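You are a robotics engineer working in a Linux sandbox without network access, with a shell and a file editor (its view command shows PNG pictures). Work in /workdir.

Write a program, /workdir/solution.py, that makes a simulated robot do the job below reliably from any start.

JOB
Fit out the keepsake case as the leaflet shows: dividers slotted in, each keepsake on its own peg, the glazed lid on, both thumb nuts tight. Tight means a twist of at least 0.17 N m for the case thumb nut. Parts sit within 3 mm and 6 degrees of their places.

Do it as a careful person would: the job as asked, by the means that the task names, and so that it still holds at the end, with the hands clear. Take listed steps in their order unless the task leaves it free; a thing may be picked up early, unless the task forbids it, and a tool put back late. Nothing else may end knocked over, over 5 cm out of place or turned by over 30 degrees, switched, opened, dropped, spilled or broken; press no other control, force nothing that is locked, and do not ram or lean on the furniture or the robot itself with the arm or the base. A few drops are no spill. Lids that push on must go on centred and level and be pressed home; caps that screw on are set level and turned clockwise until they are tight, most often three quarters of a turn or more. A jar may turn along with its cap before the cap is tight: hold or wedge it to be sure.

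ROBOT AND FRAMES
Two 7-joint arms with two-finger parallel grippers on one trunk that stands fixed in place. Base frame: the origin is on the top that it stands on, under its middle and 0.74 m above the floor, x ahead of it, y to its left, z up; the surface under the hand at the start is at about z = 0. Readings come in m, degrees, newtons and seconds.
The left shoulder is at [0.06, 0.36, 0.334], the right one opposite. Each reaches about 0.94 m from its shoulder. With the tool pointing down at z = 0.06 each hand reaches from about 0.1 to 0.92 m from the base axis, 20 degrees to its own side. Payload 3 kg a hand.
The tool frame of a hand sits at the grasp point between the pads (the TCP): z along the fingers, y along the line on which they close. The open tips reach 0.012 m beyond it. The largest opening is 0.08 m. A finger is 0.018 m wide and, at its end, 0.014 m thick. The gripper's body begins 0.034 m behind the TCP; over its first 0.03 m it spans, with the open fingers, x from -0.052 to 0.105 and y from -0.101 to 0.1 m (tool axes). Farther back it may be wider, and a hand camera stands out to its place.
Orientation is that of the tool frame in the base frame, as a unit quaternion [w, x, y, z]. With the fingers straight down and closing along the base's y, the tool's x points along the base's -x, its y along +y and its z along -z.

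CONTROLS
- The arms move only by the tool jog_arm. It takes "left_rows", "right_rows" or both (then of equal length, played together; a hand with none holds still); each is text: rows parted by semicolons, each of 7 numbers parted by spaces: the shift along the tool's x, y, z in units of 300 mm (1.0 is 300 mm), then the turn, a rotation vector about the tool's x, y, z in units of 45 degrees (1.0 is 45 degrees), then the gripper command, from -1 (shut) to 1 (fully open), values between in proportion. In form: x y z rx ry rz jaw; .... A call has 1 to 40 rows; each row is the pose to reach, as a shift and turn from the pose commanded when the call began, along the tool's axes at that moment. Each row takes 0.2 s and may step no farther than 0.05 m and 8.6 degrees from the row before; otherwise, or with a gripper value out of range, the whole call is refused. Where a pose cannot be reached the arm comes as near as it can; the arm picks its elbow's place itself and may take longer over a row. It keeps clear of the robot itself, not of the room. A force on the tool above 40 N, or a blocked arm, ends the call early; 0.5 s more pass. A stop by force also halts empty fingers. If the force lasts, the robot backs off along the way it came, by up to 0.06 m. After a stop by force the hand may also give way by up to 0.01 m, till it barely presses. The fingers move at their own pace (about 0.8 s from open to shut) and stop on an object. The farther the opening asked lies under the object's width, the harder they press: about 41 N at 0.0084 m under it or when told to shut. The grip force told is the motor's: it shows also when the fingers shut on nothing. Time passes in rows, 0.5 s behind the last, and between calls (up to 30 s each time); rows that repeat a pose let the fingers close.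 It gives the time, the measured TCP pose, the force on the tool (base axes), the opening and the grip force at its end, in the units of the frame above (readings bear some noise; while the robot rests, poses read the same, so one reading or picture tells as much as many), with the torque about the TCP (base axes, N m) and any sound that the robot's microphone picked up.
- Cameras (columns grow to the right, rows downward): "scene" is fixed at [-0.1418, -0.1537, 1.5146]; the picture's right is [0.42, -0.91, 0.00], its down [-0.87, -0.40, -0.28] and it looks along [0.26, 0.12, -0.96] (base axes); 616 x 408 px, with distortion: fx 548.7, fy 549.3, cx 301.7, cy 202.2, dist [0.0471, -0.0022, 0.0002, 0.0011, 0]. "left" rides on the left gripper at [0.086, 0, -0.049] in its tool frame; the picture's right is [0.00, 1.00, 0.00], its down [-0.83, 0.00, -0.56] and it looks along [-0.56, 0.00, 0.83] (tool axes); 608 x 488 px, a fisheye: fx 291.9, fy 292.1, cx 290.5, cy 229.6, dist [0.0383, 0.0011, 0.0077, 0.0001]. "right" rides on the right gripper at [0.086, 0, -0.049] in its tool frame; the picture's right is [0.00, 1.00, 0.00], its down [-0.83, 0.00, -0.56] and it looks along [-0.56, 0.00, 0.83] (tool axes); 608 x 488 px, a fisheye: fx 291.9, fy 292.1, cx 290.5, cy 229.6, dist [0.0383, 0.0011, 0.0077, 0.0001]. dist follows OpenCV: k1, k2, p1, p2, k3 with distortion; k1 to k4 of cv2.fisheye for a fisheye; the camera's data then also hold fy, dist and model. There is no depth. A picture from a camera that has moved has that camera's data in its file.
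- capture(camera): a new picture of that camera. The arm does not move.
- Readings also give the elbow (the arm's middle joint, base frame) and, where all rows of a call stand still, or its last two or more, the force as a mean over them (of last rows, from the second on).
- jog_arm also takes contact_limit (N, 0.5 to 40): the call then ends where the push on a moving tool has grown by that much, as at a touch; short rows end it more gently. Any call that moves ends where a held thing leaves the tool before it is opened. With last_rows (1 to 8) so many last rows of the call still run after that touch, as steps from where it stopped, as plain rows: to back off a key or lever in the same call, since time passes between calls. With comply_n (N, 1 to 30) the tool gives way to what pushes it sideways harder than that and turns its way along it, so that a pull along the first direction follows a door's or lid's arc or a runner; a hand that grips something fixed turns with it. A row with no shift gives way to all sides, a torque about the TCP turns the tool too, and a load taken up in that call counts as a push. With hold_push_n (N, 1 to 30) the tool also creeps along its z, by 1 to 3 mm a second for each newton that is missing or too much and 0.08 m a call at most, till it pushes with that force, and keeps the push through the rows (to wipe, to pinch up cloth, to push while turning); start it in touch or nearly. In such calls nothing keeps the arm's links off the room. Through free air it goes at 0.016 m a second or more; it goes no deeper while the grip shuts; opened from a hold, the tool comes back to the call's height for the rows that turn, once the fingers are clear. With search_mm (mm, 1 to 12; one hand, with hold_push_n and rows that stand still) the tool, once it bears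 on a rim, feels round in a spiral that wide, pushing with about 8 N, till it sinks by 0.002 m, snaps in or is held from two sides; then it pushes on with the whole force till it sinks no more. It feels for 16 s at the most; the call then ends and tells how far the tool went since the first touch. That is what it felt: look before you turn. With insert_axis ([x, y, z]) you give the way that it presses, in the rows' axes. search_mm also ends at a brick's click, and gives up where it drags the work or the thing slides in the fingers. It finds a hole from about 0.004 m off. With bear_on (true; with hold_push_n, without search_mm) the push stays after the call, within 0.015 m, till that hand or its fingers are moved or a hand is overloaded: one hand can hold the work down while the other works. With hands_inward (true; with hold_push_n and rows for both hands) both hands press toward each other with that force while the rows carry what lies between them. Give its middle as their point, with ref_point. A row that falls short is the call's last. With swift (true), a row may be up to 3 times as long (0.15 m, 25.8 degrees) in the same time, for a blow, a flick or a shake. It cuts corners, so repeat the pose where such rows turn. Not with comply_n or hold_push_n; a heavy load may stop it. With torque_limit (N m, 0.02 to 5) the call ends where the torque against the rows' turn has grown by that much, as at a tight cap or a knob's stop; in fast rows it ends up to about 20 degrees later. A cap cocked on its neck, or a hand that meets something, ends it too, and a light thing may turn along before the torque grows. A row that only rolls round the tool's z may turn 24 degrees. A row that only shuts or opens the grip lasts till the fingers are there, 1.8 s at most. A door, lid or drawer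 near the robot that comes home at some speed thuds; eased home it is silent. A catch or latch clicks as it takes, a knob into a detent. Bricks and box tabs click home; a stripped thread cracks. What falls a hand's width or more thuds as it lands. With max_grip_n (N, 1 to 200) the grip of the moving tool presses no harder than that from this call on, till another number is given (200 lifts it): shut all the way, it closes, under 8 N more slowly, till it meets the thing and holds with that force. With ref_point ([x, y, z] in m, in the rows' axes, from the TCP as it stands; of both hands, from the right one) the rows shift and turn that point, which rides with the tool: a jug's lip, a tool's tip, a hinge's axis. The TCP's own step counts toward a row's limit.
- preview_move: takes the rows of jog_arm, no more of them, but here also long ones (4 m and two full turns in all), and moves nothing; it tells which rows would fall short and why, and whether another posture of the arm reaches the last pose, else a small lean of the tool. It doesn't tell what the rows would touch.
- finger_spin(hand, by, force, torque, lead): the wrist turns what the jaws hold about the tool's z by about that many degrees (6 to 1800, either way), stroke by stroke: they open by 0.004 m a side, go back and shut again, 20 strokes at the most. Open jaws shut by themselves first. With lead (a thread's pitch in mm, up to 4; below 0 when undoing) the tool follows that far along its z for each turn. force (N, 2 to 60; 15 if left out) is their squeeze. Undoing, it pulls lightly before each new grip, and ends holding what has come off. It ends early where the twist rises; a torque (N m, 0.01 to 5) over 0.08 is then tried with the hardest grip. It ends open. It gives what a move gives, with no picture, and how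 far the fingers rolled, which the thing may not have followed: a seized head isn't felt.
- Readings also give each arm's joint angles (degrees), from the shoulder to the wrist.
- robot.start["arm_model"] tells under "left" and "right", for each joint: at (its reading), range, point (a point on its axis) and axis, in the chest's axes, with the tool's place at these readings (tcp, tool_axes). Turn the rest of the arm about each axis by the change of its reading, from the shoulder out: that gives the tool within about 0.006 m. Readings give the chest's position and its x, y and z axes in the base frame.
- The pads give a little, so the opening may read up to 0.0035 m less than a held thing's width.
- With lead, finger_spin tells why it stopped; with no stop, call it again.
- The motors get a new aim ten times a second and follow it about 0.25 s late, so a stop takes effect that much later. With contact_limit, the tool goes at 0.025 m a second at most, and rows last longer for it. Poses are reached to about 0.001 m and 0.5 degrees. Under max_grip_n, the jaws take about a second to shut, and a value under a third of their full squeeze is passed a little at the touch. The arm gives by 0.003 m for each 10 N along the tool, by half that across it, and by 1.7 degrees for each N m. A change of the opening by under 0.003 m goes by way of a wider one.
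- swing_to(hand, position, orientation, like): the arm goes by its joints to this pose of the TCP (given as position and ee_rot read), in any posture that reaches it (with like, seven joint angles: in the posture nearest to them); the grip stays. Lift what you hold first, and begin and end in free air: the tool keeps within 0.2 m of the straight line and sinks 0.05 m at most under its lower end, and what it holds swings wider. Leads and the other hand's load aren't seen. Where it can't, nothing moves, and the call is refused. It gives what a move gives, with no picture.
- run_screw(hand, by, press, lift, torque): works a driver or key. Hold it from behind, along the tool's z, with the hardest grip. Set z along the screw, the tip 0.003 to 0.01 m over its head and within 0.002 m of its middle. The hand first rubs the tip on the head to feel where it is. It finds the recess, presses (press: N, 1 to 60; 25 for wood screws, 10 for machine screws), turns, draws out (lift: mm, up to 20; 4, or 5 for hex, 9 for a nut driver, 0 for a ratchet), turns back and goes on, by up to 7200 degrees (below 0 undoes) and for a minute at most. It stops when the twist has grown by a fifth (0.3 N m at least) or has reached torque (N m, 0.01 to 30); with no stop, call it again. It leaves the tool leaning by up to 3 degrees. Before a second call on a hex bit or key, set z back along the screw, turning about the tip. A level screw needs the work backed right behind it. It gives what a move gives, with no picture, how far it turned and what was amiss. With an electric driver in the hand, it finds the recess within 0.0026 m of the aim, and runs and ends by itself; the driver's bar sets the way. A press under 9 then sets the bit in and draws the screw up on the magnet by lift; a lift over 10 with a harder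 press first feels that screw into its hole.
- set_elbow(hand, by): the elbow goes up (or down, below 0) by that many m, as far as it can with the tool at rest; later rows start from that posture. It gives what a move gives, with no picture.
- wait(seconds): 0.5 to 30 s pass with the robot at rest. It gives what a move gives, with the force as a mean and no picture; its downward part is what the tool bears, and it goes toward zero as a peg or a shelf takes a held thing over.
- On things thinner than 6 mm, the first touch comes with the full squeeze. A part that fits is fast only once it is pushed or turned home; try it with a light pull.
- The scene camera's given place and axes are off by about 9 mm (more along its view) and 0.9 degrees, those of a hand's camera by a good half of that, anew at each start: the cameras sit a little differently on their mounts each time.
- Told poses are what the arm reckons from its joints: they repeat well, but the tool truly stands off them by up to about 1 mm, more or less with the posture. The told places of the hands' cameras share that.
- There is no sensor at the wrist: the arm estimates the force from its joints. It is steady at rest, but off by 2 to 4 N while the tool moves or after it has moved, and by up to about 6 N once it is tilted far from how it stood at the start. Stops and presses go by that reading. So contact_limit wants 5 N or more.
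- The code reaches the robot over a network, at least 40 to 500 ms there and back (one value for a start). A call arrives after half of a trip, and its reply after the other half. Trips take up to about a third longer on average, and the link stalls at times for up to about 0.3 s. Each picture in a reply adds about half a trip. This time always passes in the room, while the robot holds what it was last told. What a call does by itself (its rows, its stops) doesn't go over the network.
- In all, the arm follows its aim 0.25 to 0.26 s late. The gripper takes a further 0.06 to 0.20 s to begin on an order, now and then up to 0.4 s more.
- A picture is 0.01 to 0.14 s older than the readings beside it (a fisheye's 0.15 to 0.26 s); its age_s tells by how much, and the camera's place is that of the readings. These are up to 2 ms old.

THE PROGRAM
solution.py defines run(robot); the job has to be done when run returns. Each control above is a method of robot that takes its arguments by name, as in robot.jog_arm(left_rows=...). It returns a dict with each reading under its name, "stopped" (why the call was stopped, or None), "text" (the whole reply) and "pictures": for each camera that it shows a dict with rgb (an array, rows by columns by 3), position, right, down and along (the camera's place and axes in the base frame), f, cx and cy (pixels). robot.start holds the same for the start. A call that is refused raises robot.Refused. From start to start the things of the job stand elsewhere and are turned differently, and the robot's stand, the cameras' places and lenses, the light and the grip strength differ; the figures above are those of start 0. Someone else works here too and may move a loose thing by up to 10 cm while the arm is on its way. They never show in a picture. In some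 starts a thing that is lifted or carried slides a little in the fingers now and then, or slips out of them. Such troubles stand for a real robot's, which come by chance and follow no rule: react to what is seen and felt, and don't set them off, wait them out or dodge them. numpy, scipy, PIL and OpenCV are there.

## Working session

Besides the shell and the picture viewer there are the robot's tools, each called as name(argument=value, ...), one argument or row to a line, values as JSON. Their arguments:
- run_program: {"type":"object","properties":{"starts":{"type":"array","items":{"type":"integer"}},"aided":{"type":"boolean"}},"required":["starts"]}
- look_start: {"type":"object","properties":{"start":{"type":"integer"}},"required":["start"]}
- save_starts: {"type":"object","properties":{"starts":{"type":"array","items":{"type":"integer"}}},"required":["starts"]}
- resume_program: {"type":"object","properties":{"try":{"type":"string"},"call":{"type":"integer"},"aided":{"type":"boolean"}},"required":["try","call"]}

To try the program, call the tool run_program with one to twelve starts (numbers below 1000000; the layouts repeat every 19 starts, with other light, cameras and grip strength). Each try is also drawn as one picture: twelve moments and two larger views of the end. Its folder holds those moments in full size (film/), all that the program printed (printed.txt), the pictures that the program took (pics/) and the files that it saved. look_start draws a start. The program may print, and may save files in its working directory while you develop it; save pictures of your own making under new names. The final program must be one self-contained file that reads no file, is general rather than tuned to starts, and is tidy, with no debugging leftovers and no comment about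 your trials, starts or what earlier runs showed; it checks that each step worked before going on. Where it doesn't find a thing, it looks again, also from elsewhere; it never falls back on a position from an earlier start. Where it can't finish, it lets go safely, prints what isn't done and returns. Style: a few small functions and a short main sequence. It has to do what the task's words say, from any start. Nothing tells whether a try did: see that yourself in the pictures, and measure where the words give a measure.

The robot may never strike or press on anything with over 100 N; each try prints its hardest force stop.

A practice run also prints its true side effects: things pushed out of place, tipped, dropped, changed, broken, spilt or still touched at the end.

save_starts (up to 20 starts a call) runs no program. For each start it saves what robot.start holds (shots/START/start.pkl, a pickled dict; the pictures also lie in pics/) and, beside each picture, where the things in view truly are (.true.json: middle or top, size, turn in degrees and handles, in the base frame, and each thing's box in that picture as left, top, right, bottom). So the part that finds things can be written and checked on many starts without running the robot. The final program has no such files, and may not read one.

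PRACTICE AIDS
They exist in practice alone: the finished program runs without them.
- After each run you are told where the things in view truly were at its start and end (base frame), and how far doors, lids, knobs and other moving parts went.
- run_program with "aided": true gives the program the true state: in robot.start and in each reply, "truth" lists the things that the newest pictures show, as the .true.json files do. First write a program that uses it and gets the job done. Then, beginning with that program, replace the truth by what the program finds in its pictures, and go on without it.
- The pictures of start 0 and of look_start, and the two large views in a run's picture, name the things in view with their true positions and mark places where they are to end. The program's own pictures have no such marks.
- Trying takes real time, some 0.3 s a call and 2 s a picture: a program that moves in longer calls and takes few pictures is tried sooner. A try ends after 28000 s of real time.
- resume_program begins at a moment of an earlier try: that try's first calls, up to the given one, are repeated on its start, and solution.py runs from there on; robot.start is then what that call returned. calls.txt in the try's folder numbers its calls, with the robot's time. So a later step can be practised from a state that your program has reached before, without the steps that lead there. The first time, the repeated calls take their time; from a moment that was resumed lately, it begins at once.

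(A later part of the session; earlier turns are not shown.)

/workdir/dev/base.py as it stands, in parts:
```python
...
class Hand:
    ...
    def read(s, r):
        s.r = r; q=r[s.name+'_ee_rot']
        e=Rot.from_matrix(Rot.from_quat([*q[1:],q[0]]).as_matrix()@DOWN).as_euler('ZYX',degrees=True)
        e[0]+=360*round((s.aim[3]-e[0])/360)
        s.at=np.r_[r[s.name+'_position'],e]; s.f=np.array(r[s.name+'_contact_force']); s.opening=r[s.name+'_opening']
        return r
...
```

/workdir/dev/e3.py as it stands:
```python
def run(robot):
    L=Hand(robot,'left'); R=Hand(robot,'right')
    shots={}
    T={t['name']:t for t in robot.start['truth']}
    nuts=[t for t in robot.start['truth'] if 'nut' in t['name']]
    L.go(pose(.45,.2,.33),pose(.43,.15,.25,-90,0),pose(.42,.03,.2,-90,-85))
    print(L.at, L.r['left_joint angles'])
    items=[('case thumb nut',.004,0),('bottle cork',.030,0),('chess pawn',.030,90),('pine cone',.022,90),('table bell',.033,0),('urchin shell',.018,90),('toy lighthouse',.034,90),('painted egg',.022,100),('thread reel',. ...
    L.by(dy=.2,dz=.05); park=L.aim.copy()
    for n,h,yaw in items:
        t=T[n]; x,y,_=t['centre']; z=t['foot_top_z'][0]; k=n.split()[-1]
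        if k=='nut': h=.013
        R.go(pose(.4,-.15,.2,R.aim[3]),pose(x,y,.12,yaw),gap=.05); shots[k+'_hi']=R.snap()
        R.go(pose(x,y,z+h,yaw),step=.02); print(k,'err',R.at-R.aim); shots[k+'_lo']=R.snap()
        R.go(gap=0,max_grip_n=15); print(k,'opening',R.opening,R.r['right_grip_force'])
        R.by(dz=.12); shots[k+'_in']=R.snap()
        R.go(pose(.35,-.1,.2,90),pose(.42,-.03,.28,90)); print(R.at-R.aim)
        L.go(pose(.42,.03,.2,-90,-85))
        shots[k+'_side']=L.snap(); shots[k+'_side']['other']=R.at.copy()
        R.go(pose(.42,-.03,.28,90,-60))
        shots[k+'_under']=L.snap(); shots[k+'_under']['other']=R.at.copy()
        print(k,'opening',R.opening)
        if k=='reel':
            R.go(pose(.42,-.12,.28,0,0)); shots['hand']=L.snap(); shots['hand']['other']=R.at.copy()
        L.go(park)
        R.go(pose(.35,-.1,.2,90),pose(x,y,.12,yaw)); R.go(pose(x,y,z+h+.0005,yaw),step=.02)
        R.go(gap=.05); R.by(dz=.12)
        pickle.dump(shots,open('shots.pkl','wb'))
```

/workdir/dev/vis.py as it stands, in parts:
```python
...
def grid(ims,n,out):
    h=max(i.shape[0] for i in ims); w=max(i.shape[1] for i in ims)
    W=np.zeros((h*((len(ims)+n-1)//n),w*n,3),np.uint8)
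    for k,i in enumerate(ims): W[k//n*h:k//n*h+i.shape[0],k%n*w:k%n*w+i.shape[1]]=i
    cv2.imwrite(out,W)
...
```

run_program(
  starts=[1,4],
  aided=true,
)

```text
start 1: the program ran to its end; ended at 76 s after 48 calls; force stops 0; side effects: none; picture: runs/007_start1/film.png
truly, at the start (base frame, m): keepsake case middle [0.407, 0.215, 0.046], turned -90.0 degrees; long divider middle [0.289, 0.215, 0.022], turned -90.0 degrees; short divider middle [0.242, 0.295, 0.022], turned -90.0 degrees; short divider middle [0.242, 0.135, 0.022], turned -90.0 degrees; short divider middle [0.197, 0.215, 0.022], turned -90.0 degrees; urchin shell middle [0.177, 0.061, 0.02], turned -147.0 degrees; pine cone middle [0.256, -0.163, 0.011], turned -4.0 degrees; thread reel middle [0.336, -0.019, 0.025], turned -112.0 degrees; table bell middle [0.601, -0.055, 0.018], turned 38.0 degrees; bottle cork middle [0.394, -0.127, 0.027], turned -153.0 degrees; chess pawn middle [0.058, 0.069, 0.019], turned 176.0 degrees; toy lighthouse middle [0.462, -0.033, 0.028], turned 38.0 degrees; painted egg middle [0.503, -0.128, 0.026], turned 119.0 degrees; glazed case lid middle [0.347, 0.475, 0.017], turned 0.0 degrees; case thumb nut middle [0.383, -0.037, 0.014], turned 80.0 degrees; case thumb nut middle [0.252, -0.08, 0.014], turned -105.0 degrees
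truly, at the end (base frame, m): keepsake case middle [0.407, 0.215, 0.046], turned -90.0 degrees; long divider middle [0.289, 0.215, 0.022], turned -90.0 degrees; short divider middle [0.242, 0.295, 0.022], turned -90.0 degrees; short divider middle [0.242, 0.135, 0.022], turned -90.0 degrees; short divider middle [0.197, 0.215, 0.022], turned -90.0 degrees; urchin shell middle [0.177, 0.061, 0.02], turned -147.0 degrees; pine cone middle [0.256, -0.163, 0.011], turned -4.0 degrees; thread reel middle [0.336, -0.019, 0.025], turned -112.0 degrees; table bell middle [0.601, -0.055, 0.018], turned 38.0 degrees; bottle cork middle [0.394, -0.127, 0.027], turned -153.0 degrees; chess pawn middle [0.058, 0.069, 0.019], turned 176.0 degrees; toy lighthouse middle [0.462, -0.033, 0.028], turned 38.0 degrees; painted egg middle [0.503, -0.128, 0.026], turned 119.0 degrees; glazed case lid middle [0.347, 0.475, 0.017], turned 0.0 degrees; case thumb nut middle [0.383, -0.037, 0.014], turned 80.0 degrees; case thumb nut middle [0.252, -0.08, 0.014], turned -105.0 degrees

start 4: the program ran to its end; ended at 72 s after 48 calls; force stops 0; side effects: none; picture: runs/007_start4/film.png
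truly, at the start (base frame, m): keepsake case middle [0.4, 0.118, 0.046], turned -90.0 degrees; long divider middle [0.282, 0.117, 0.022], turned -90.0 degrees; short divider middle [0.235, 0.197, 0.022], turned -90.0 degrees; short divider middle [0.236, 0.037, 0.022], turned -90.0 degrees; short divider middle [0.19, 0.117, 0.022], turned -90.0 degrees; urchin shell middle [0.288, -0.12, 0.02], turned -24.0 degrees; pine cone middle [0.226, -0.246, 0.019], turned 101.0 degrees; thread reel middle [0.609, -0.151, 0.016], turned -86.0 degrees; table bell middle [0.267, -0.19, 0.027], turned -67.0 degrees; bottle cork middle [0.497, -0.197, 0.027], turned 5.0 degrees; chess pawn middle [0.126, -0.012, 0.01], turned 109.0 degrees; toy lighthouse middle [0.29, -0.268, 0.011], turned 178.0 degrees; painted egg middle [0.378, -0.262, 0.017], turned -126.0 degrees; glazed case lid middle [0.288, 0.401, 0.017], turned -167.0 degrees; case thumb nut middle [0.089, 0.159, 0.005], turned -177.0 degrees; case thumb nut middle [0.091, -0.114, 0.005], turned 21.0 degrees
truly, at the end (base frame, m): keepsake case middle [0.4, 0.118, 0.046], turned -90.0 degrees; long divider middle [0.282, 0.117, 0.022], turned -90.0 degrees; short divider middle [0.235, 0.197, 0.022], turned -90.0 degrees; short divider middle [0.236, 0.037, 0.022], turned -90.0 degrees; short divider middle [0.19, 0.117, 0.022], turned -90.0 degrees; urchin shell middle [0.288, -0.12, 0.02], turned -24.0 degrees; pine cone middle [0.226, -0.246, 0.019], turned 101.0 degrees; thread reel middle [0.609, -0.151, 0.016], turned -86.0 degrees; table bell middle [0.267, -0.19, 0.027], turned -67.0 degrees; bottle cork middle [0.497, -0.197, 0.027], turned 5.0 degrees; chess pawn middle [0.126, -0.012, 0.01], turned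 109.0 degrees; toy lighthouse middle [0.29, -0.268, 0.011], turned 178.0 degrees; painted egg middle [0.378, -0.262, 0.017], turned -126.0 degrees; glazed case lid middle [0.288, 0.401, 0.017], turned -167.0 degrees; case thumb nut middle [0.089, 0.159, 0.005], turned -177.0 degrees; case thumb nut middle [0.091, -0.114, 0.005], turned 21.0 degrees
```

```bash
cd /workdir; ls runs; cat > dev/show.py <<'EOF'
import sys
from vis import *
s=pickle.load(open(sys.argv[1],'rb'))
names=sys.argv[2].split(',') if len(sys.argv)>2 else list(s)
grid([np.ascontiguousarray(s[n]['rgb'][::-1,::-1,::-1]) for n in names],3,'/tmp/a.png')
EOF
python3 dev/show.py runs/*_start4/shots.pkl rs0,rs1,rs2,ls0,ls1,ls2
```

```text
002_start0
003_start0
004_start0
005_start16
006_start0
007_start1
007_start4
```

View /tmp/a.png

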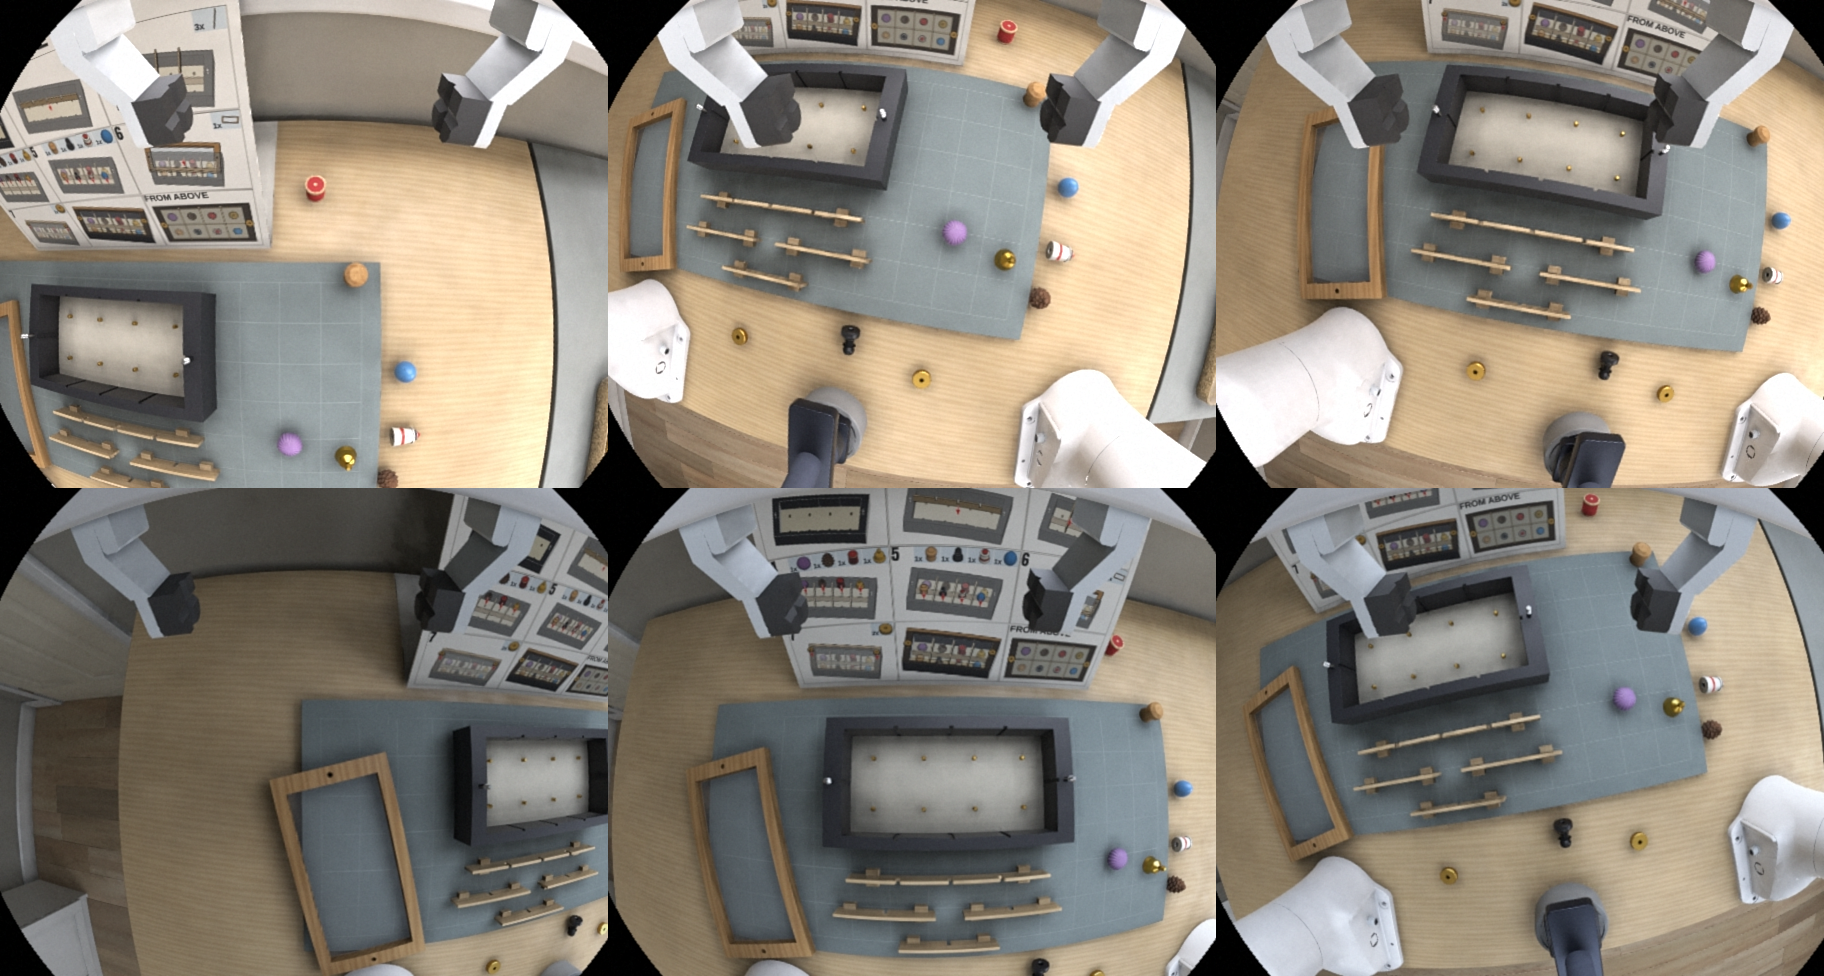

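```bash
cd /workdir/dev
cat > p1_geom.py <<'EOF'
"""Fit out the keepsake case: dividers, keepsakes, lid and thumb nuts, in the leaflet's order.

Lengths are in metres and angles in degrees. A frame is a 4 x 4 matrix; a part's frame sits in the
middle of its underside, with z up. A stance is a tool pose as x, y, z, yaw, pitch, roll, where
all angles zero means fingers down and the camera on the robot's side.
"""
import itertools
from collections import namedtuple

import cv2
import numpy as np
from scipy.ndimage import gaussian_filter1d
from scipy.spatial.transform import Rotation

MM = 0.001
UP = np.array([0.0, 0.0, 1.0])


class Trouble(Exception):
    """A step did not work out."""


# ---------------------------------------------------------------- frames

def frame(x=0.0, y=0.0, z=0.0, yaw=0.0, pitch=0.0, roll=0.0):
    result = np.eye(4)
    result[:3, :3] = Rotation.from_euler("ZYX", [yaw, pitch, roll], degrees=True).as_matrix()
    result[:3, 3] = x, y, z
    return result


def inverse(of):
    return np.linalg.inv(of)


def apply(of, points):
    return np.asarray(points, float) @ of[:3, :3].T + of[:3, 3]


def unit(vectors):
    return vectors / (np.linalg.norm(vectors, axis=-1, keepdims=True) + 1e-12)


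def heading(of, axis=0):
    return np.degrees(np.arctan2(of[1, axis], of[0, axis]))


def lean(of):
    return np.degrees(np.arccos(np.clip(of[2, 2], -1, 1)))


def wrap(angle, period=360):
    return (angle + period / 2) % period - period / 2


FINGERS_DOWN = frame(pitch=180)


def tool_frame(stance):
    return frame(*stance) @ FINGERS_DOWN


def stance_of(tool, near_yaw=0.0):
    yaw, pitch, roll = Rotation.from_matrix((tool @ FINGERS_DOWN)[:3, :3]).as_euler("ZYX", degrees=True)
    return np.array([*tool[:3, 3], near_yaw + wrap(yaw - near_yaw), pitch, roll])


# ---------------------------------------------------------------- shapes (sizes given in mm)

class Block:
    """A box with boxes cut out of it; each is (middle x, middle y, length, width, bottom, top)."""

    def __init__(self, box, *cuts):
        boxes = np.array([box, *cuts], float) * MM
        self.middles = np.c_[boxes[:, :2], boxes[:, 4:].mean(1)]
        self.halves = np.c_[boxes[:, 2:4], boxes[:, 5] - boxes[:, 4]] / 2
        self.points, self.tangents = self._creases()

    def distance(self, points):
        """Roughly how far points are outside; below zero inside."""
        each = [np.max(np.abs(points - middle) - half, axis=-1) for middle, half in zip(self.middles, self.halves)]
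        return np.max([each[0], *(-cut for cut in each[1:])], axis=0)

    def edges(self, eye):
        return self.points, self.tangents

    def _creases(self):
        points, tangents = [], []
        signs = np.array(list(itertools.product((-1, 1), repeat=2)))
        for (middle, half), axis, sign in itertools.product(zip(self.middles, self.halves), range(3), signs):
            along, *across = np.roll(np.eye(3), -axis, axis=0)
            count = int(np.clip(half[axis] / (2.5 * MM), 5, 40))
            line = middle + (np.linspace(-1, 1, 2 * count + 1)[1::2, None] * along + sign @ across) * half
            solid = (self.distance(line[:, None] + signs @ across * 0.1 * MM) < 0).sum(1)
            points.extend(line[solid % 2 == 1])
            tangents.extend([along] * np.sum(solid % 2))
        return np.array(points), np.array(tangents)


class Turned:
    """A solid of revolution; its profile is a row of (radius, height) from the foot up."""

    def __init__(self, *profile):
        self.radii, self.heights = np.array(profile, float).T * MM
        self.height, self.radius = self.heights[-1], self.radii.max()

    def radius_at(self, height):
        return np.interp(height, self.heights, self.radii)

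    def distance(self, points):
        height = points[..., 2]
        aside = np.hypot(points[..., 0], points[..., 1]) - self.radius_at(height)
        return np.max([aside, -height, height - self.height], axis=0)

    def edges(self, eye):
        """Points on the outline as seen from eye, with the outline's direction."""
        turn = np.radians(np.arange(0, 360, 6))
        spokes = np.c_[np.cos(turn), np.sin(turn), 0 * turn]
        points = [radius * spokes + height * UP for radius, height in zip(self.radii, self.heights)]
        tangents = [np.cross(UP, spokes)] * len(points)
        for low, high in itertools.pairwise(np.c_[self.radii, self.heights]):
            flare, rise = high - low
            grazing = (low[0] + flare * (eye[2] - low[1]) / rise) / (np.hypot(*eye[:2]) + 1e-9)
            for side in (-1, 1) if abs(grazing) < 1 else ():
                angle = np.arctan2(eye[1], eye[0]) + side * np.arccos(grazing)
                plane = np.array([[np.cos(angle), np.sin(angle), 0], UP])
                share = np.linspace(0, 1, int(np.hypot(flare, rise) / MM) + 2)[1:-1, None]
                points.append((low + share * (high - low)) @ plane)
                tangents.append(np.tile(unit((high - low) @ plane), (len(share), 1)))
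        points, tangents = np.vstack(points), np.vstack(tangents)
        behind = ~blocked(self, points, 2 * points - eye, 0.04)
        return points[behind], tangents[behind]


def blocked(shape, points, eye, length=0.1):
    """Whether shape stands in the first stretch of the way from each point to eye."""
    way = length * np.linspace(0.1, 1, 48)[:, None] ** 2
    return shape.distance(points[:, None] + unit(eye - points)[:, None] * way).min(1) < -0.1 * MM


MAT_Z = 0.009
FLOOR, RIM, PEG_TOP, STUD_TOP, STUD_X = 0.007, 0.049, 0.015, 0.073, 0.133
DIVIDER_HEIGHT, LID_HEIGHT, CELL = 0.026, 0.016, 0.062
CASE = Block((0, 0, 288, 148, 0, 49), (0, 0, 244, 120, 7, 50))
LONG_DIVIDER = Block((0, 0, 249, 4, 0, 26), *[(x, 0, 4.8, 5, 12.7, 27) for x in (-62, 0, 62)])
SHORT_DIVIDER = Block((0, 0, 124.8, 4, 0, 26), (0, 0, 4.8, 5, -1, 13.3))
LID = Block((0, 0, 288, 148, 0, 16), (0, 0, 244, 116, -1, 17))
SHAPES = {
    "urchin shell": Turned((9, 0), (13.5, 3), (15, 8), (14, 13), (11, 18), (6, 21.3), (2, 22)),
    "pine cone": Turned((7, 0), (11.5, 5), (12.7, 12), (11.3, 22), (7, 31), (3, 37)),
    "thread reel": Turned((13, 0), (13, 3), (12.3, 3.2), (12.3, 28.8), (13, 29), (13, 31), (12, 32)),
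    "table bell": Turned((14, 0), (14, 1), (11, 5), (10, 16), (8, 20), (3, 24), (2.5, 28), (4.3, 31), (2.2, 36)),
    "bottle cork": Turned((11.8, 0), (10.5, 18), (13.5, 21), (13.5, 30), (8, 35)),
    "chess pawn": Turned((12.8, 0), (12.8, 5), (7.5, 10), (4.5, 21), (9, 23), (5, 25.5), (8, 30), (8, 35), (5, 38)),
    "toy lighthouse": Turned((12, 0), (9, 25), (10.5, 26), (10.5, 28), (6.5, 28.2), (7, 32), (0.7, 38)),
    "painted egg": Turned((7, 0), (11, 4), (12.7, 9), (13, 14), (12, 21), (9.5, 28), (6, 33), (2, 35)),
    "thumb nut": Turned((11.7, 0), (12.3, 0.7), (12.3, 9.3), (11.7, 10)),
}
EOF
cat > p2_view.py <<'EOF'


# ---------------------------------------------------------------- pictures

CAMERA_MOUNT = frame(0.086, 0, -0.049) @ frame(pitch=-34.2) @ frame(yaw=90)


def finger_thickness(z):
    """A finger's thickness at a place along the tool's z."""
    return np.interp(z, [-0.021, -0.005, -0.004], [0.025, 0.015, 0.014])


class View:
    """A picture of a hand's fisheye camera; error is how the camera really sits on its mount."""

    def __init__(self, picture, gap, error):
        self.image = picture["rgb"].astype(np.float32)
        self.focal = np.array([picture["f"], picture["fy"]])
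        self.centre = np.array([picture["cx"], picture["cy"]])
        self.lens = [*picture["dist"][::-1], 1.0]
        self.told = frame(*picture["position"])
        self.told[:3, :3] = Rotation.from_matrix(np.c_[picture["right"], picture["down"], picture["along"]]).as_matrix()
        self.tool = self.told @ inverse(CAMERA_MOUNT)
        self.camera = self.told @ error
        self.gap = gap

    def project(self, points):
        local = apply(inverse(self.camera), points)
        aside = np.hypot(local[..., 0], local[..., 1]) + 1e-12
        angle = np.arctan2(aside, local[..., 2])
        return local[..., :2] * (angle * np.polyval(self.lens, angle ** 2) / aside)[..., None] * self.focal + self.centre

    def sees(self, points):
        """Whether points are in the picture and not behind the hand itself."""
        pixels = self.project(points)
        seen = np.all((pixels > 4) & (pixels < np.array(self.image.shape[1::-1]) - 5), axis=-1)
        seen &= np.linalg.norm((pixels - self.centre) / self.focal, axis=-1) < 1.08
        eye = apply(inverse(self.tool), self.camera[:3, 3])
        way = apply(inverse(self.tool), points) - eye
        for x in (-0.009, -0.003, 0.003, 0.009):
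            share = (x - eye[0]) / np.minimum(way[..., 0], -1e-9)
            out, z = np.abs(eye[1] + share * way[..., 1]) - self.gap / 2, eye[2] + share * way[..., 2]
            finger = (out > -MM) & (out < finger_thickness(z) + MM) & (z < 0.013)
            seen &= ~((share < 1) & (finger | (z < -0.031)))
        return seen


def sample(image, pixels):
    flat = pixels.reshape(-1, pixels.shape[-2], 2).astype(np.float32)
    return cv2.remap(image, flat, None, cv2.INTER_LINEAR).reshape(pixels.shape[:-1] + image.shape[2:])


# ---------------------------------------------------------------- fitting shapes to edges

Fit = namedtuple("Fit", "pose support count")
SCAN = np.arange(-24, 24.1, 0.25)


def edge_scan(shape, pose, view, in_front=()):
    """The shape's visible edge points, their picture normals, and the edge strength along those."""
    eye = apply(inverse(pose), view.camera[:3, 3])
    points, tangents = shape.edges(eye)
    seen = view.sees(apply(pose, points))
    seen[seen] = ~blocked(shape, points[seen], eye)
    for other, other_pose in in_front:
        into = inverse(other_pose) @ pose
        seen[seen] = ~blocked(other, apply(into, points[seen]), apply(into, eye), 0.15)
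    points, tangents = points[seen], tangents[seen]
    if len(points) < 3:
        return np.zeros((0, 3)), np.zeros((0, 2)), np.zeros((0, len(SCAN)))
    pixels = view.project(apply(pose, points))
    along = unit(view.project(apply(pose, points + 0.1 * MM * tangents)) - pixels)
    normals = along[:, ::-1] * [-1, 1]
    line = pixels[:, None] + SCAN[:, None] * normals[:, None]
    colours = np.mean([sample(view.image, line + shift * along[:, None]) for shift in (-1, 0, 1)], axis=0)
    return points, normals, 4 * np.linalg.norm(gaussian_filter1d(colours, 2.5, axis=1, order=1), axis=2)


def scan_index(offsets):
    return np.clip(np.rint((offsets - SCAN[0]) * 4).astype(int), 2, len(SCAN) - 3)


def best_step(slopes, strength, now, reach):
    """The change of parameters that puts most points on edges, by a search that narrows down."""
    chance, rows, step = np.random.default_rng(0), np.arange(len(slopes)), np.zeros(len(now))
    for spread in np.geomspace(reach / 2, 0.4, 8):
        score = gaussian_filter1d(strength / (strength + 8), 4 * min(spread / 3, 1.2), axis=1)
        scatter = np.linalg.inv(slopes.T @ slopes / (len(rows) * spread ** 2) + np.eye(len(now)))
        tries = np.vstack([step, chance.multivariate_normal(step, scatter, 500)])
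        merit = score[rows, scan_index(tries @ slopes.T)].mean(1) - 0.002 * np.sum((now + tries) ** 2, axis=1)
        step = tries[np.argsort(-merit)[:4]].mean(0)
    return step


def nearest_edges(strength, offsets):
    """The edge next to each offset, to a fraction of a pixel, and whether there is one."""
    rows = np.arange(len(offsets))
    peaks = (strength >= np.roll(strength, 1, 1)) & (strength >= np.roll(strength, -1, 1))
    at = scan_index(SCAN[np.argmax(peaks * strength * np.exp(-0.5 * (SCAN - offsets[:, None]) ** 2), axis=1)])
    before, peak, after = (strength[rows, at + shift] for shift in (-1, 0, 1))
    found = SCAN[at] + 0.125 * np.clip((after - before) / (2 * peak - before - after + 1e-9), -1, 1)
    return found, (peak > 3) & (np.abs(found - offsets) < 2)


def fit_edges(shape, views, pose_in, spread, reaches, in_front=()):
    """Parameters that lay the shape's edges on those in the views; pose_in(view, parameters) places it."""
    spread = np.array(spread, float)
    now, probes = np.zeros(len(spread)), np.eye(len(spread)) * 1e-3
    for reach in reaches:
        slopes, strength = [], []
        for view in views:
            points, normals, scan = edge_scan(shape, pose_in(view, now * spread), view, in_front)
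            base, *moved = (view.project(apply(pose_in(view, (now + probe) * spread), points)) for probe in (0, *probes))
            slopes.append(np.sum((np.array(moved) - base) * normals, axis=2).T / 1e-3)
            strength.append(scan)
        slopes, strength = np.vstack(slopes), np.vstack(strength)
        if len(slopes) < 12:
            return now * spread, 0.0, 0
        step = best_step(slopes, strength, now, reach) if reach > 1 else 0 * now
        for _ in range(6):
            found, there = nearest_edges(strength, slopes @ step)
            weights = there / (1 + ((found - slopes @ step) / 0.5) ** 2)
            step = np.linalg.solve(slopes.T * weights @ slopes + np.eye(len(now)), slopes.T @ (weights * found) - now)
        now += step
    return now * spread, np.mean(there & (np.abs(found - slopes @ step) < 1)), len(slopes)


def fit(shape, guess, views, shift_mm, turn_deg, reaches=(8, 3, 1), in_front=(), about=0.0):
    """Refine a pose that is known to within shift_mm along its axes and turn_deg about them."""
    def pose_in(_, p):
        return guess @ frame(z=about) @ frame(*p[:3], *p[:2:-1]) @ frame(z=-about)

    spread = np.r_[np.broadcast_to(shift_mm, 3) * MM, np.broadcast_to(turn_deg, 3)]
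    found, support, count = fit_edges(shape, views, pose_in, spread, reaches, in_front)
    return Fit(pose_in(None, found), support, count)


def fit_mount(views, case):
    """The camera's error on its mount and the case's pose, from uncorrected views of the case."""
    def pose_in(view, p):
        return view.told @ inverse(view.told @ frame(*p[:6])) @ case @ frame(*p[6:])

    spread = [6 * MM] * 3 + [0.8] * 3 + [6 * MM, 6 * MM, 0.2 * MM, 2]
    found, support, count = fit_edges(CASE, views, pose_in, spread, (20, 10, 4, 1, 1))
    return frame(*found[:6]), Fit(case @ frame(*found[6:]), support, count)
EOF
cat > devlib.py <<'EOF'
import pickle, glob, sys, time, json, os
D=os.path.dirname(os.path.abspath(__file__))
for f in sorted(glob.glob(D+'/p[0-9]_*.py')): exec(compile(open(f).read(),f,'exec'))
np.set_printoptions(precision=4,suppress=True,linewidth=200)
def grid(ims,n,out='/tmp/a.png'):
    h=max(i.shape[0] for i in ims); w=max(i.shape[1] for i in ims)
    W=np.zeros((h*((len(ims)+n-1)//n),w*n,3),np.uint8)
    for k,i in enumerate(ims): W[k//n*h:k//n*h+i.shape[0],k%n*w:k%n*w+i.shape[1]]=i
    cv2.imwrite(out,W)
def overlay(view,items,size=None,out=300,label='',gain=1.0):
    """items: (shape,pose); crop round the first unless size is None"""
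    pts=[view.project(apply(p,edge_scan(s,p,view)[0])) for s,p in items]
    if size is None: o=np.zeros(2); sc=out/608; w,h=608,488
    else:
        s,p=items[0]; c=apply(p,[0,0,getattr(s,'height',0.02)/2]); w=h=size/np.linalg.norm(c-view.camera[:3,3])*300; o=view.project(c)-w/2; sc=out/w
    im=cv2.warpAffine(view.image[...,::-1],np.array([[sc,0,-o[0]*sc],[0,sc,-o[1]*sc]]),(int(w*sc),int(h*sc)),flags=cv2.INTER_CUBIC)
    im=(255*(np.clip(im,0,255)/255)**(1/gain)).astype(np.uint8)
    for q,col in zip(pts,itertools.cycle([(0,255,0),(0,0,255),(255,255,0)])):
        for p in q: cv2.circle(im,tuple(np.round((p-o)*sc*16).astype(int)),12,col,-1,cv2.LINE_AA,4)
    im=np.ascontiguousarray(im[::-1,::-1]); cv2.putText(im,label,(3,13),0,.45,(0,255,255),1); return im
def P(T): return np.r_[T[:3,3]*1000,Rotation.from_matrix(T[:3,:3]).as_euler('ZYX',degrees=True)].round(2)
def true_pose(t): return frame(*t['centre'][:2],t['foot_top_z'][0],t['yaw'])
def load(path):
    s=pickle.load(open(path,'rb')); T={}
    for c in s.values():
        for t in c.get('truth') or []: T.setdefault(t['name'],[]); (t not in T[t['name']]) and T[t['name']].append(t)
    return s,T
EOF
cat > t1.py <<'EOF'
from devlib import *
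for run in ['007_start1','007_start4']:
    s,T=load(f'../runs/{run}/shots.pkl'); ims=[]
    for h in 'lr':
        t0=time.time()
        vs=[View(s[h+'c%d'%i],.08,np.eye(4)) for i in range(4)]
        err,f=fit_mount(vs,true_pose(T['keepsake case'][0])@frame(.004,-.003,0,1))
        print(run,h,P(err),P(f.pose),f[1:],time.time()-t0)
        for i in range(4):
            v=View(s[h+'c%d'%i],.08,err); g=fit(CASE,f.pose,[v],(3,3,1),(.3,.3,1)); print('   ',P(inverse(f.pose)@g.pose),g[1:])
        vs=[View(s[h+'s%d'%i],.08,err) for i in range(3)]
        for n,sh in [('long divider',LONG_DIVIDER),('short divider',SHORT_DIVIDER),('glazed case lid',LID)]:
            for t in T[n]:
                g=fit(sh,true_pose(t)@frame(.002,.002,0,1),vs,(3,3,.5),(1,.3,2)); print(n,t['centre'],P(g.pose),g[1:])
EOF
python3 t1.py
```

```text
007_start1 l [ 3.97 -5.82  0.15  0.61 -0.03 -0.08] [406.3  214.81   9.1  -90.15   0.     0.  ] (np.float64(0.9532814238042269), 899) 0.38845276832580566
    [ 0.03 -0.11 -0.4  -0.    0.01  0.03] (np.float64(0.9563758389261745), 298)
    [ 0.05  0.04  0.09  0.03  0.05 -0.02] (np.float64(0.9650655021834061), 229)
    [ 0.12  0.06 -0.21 -0.06 -0.1  -0.09] (np.float64(0.9526315789473684), 190)
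    [ 0.23  0.01  0.23 -0.01  0.02 -0.09] (np.float64(0.9629629629629629), 189)
long divider [0.289, 0.215, 0.022] [287.93 214.71   8.96 -90.12   0.06   0.07] (np.float64(0.8722943722943723), 462)
short divider [0.242, 0.295, 0.022] [240.63 294.68   8.83 -90.14   0.03  -1.12] (np.float64(0.9166666666666666), 312)
short divider [0.242, 0.135, 0.022] [240.38 134.91   8.71 -90.12   0.06  -0.9 ] (np.float64(0.95), 300)
short divider [0.197, 0.215, 0.022] [195.8  215.04   8.71 -90.04   0.05  -0.63] (np.float64(0.9032258064516129), 310)
glazed case lid [0.347, 0.475, 0.017] [346.44 474.2    8.47  -0.07  -0.02   0.  ] (np.float64(0.9280575539568345), 556)
007_start1 r [ 1.54  1.45 -5.56 -0.14  0.09 -0.19] [407.07 215.03   9.12 -89.94   0.     0.  ] (np.float64(0.893640350877193), 912) 0.3645966053009033
    [ 0.11 -0.15 -0.1  -0.    0.05  0.06] (np.float64(0.8389261744966443), 298)
    [-0.06  0.09 -0.02  0.02  0.03  0.1 ] (np.float64(0.8826086956521739), 230)
    [-0.37  0.05 -0.12 -0.04  0.02 -0.16] (np.float64(0.9398907103825137), 183)
    [ 0.4   0.04  0.03 -0.    0.02 -0.08] (np.float64(0.9629629629629629), 189)
long divider [0.289, 0.215, 0.022] [289.17 214.72   9.36 -89.98   0.15   1.62] (np.float64(0.9367945823927766), 443)
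short divider [0.242, 0.295, 0.022] [240.91 294.77   9.05 -89.84   0.09  -0.67] (np.float64(0.9550561797752809), 267)
short divider [0.242, 0.135, 0.022] [240.89 134.53   8.82 -89.96   0.08  -0.97] (np.float64(0.9269102990033222), 301)
short divider [0.197, 0.215, 0.022] [196.36 214.4    8.72 -89.9    0.16  -0.32] (np.float64(0.7902097902097902), 286)
glazed case lid [0.347, 0.475, 0.017] [346.   475.41   9.13   0.22  -0.1    0.14] (np.float64(0.7751677852348994), 298)
007_start4 l [-3.95 -8.34  5.23  0.24  0.18 -0.47] [400.39 117.03   9.09 -89.76   0.     0.  ] (np.float64(0.910414333706607), 893) 0.3466954231262207
    [ 0.12 -0.12 -0.17  0.01 -0.02 -0.02] (np.float64(0.8959731543624161), 298)
    [-0.27  0.09  0.14  0.04 -0.06  0.04] (np.float64(0.9082969432314411), 229)
    [-0.13  0.03  0.06 -0.01 -0.06 -0.11] (np.float64(0.9637305699481865), 193)
    [-0.51  0.07 -0.31 -0.01 -0.01 -0.04] (np.float64(0.9387755102040817), 196)
long divider [0.282, 0.117, 0.022] [282.22 115.93   8.32 -89.76   0.12   0.75] (np.float64(0.9072847682119205), 453)
short divider [0.235, 0.197, 0.022] [233.66 195.57   8.19 -89.72   0.06  -1.56] (np.float64(0.944078947368421), 304)
short divider [0.236, 0.037, 0.022] [234.07  35.7    8.03 -89.85   0.06  -1.54] (np.float64(0.91), 300)
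short divider [0.19, 0.117, 0.022] [189.45 115.47   8.23 -89.73   0.    -0.75] (np.float64(0.8929765886287625), 299)
glazed case lid [0.288, 0.401, 0.017] [ 287.15  399.47    8.82 -166.54   -0.08    0.28] (np.float64(0.9375), 576)
007_start4 r [-1.97 -3.48 15.84 -0.13 -0.04 -0.08] [400.35 117.38   9.08 -89.85   0.     0.  ] (np.float64(0.9355581127733027), 869) 0.3045785427093506
    [ 0.01 -0.08 -0.07  0.02  0.02  0.06] (np.float64(0.9261744966442953), 298)
    [0.07 0.06 0.09 0.01 0.03 0.04] (np.float64(0.918552036199095), 221)
    [-0.26  0.05 -0.14 -0.02 -0.02 -0.14] (np.float64(0.9411764705882353), 187)
    [ 0.32  0.03 -0.16 -0.02  0.05  0.03] (np.float64(0.983957219251337), 187)
long divider [0.282, 0.117, 0.022] [283.04 116.74   8.91 -89.88   0.05   2.08] (np.float64(0.9389978213507625), 459)
short divider [0.235, 0.197, 0.022] [234.01 196.77   8.9  -89.65   0.05  -1.85] (np.float64(0.9172413793103448), 290)
short divider [0.236, 0.037, 0.022] [234.43  36.45   8.64 -89.88   0.05  -1.82] (np.float64(0.9548387096774194), 310)
short divider [0.19, 0.117, 0.022] [189.94 116.47   9.03 -89.84  -0.05  -0.53] (np.float64(0.9033613445378151), 238)
glazed case lid [0.288, 0.401, 0.017] [ 287.35  400.89    9.1  -166.66    0.04   -0.28] (np.float64(0.9670886075949368), 395)
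```

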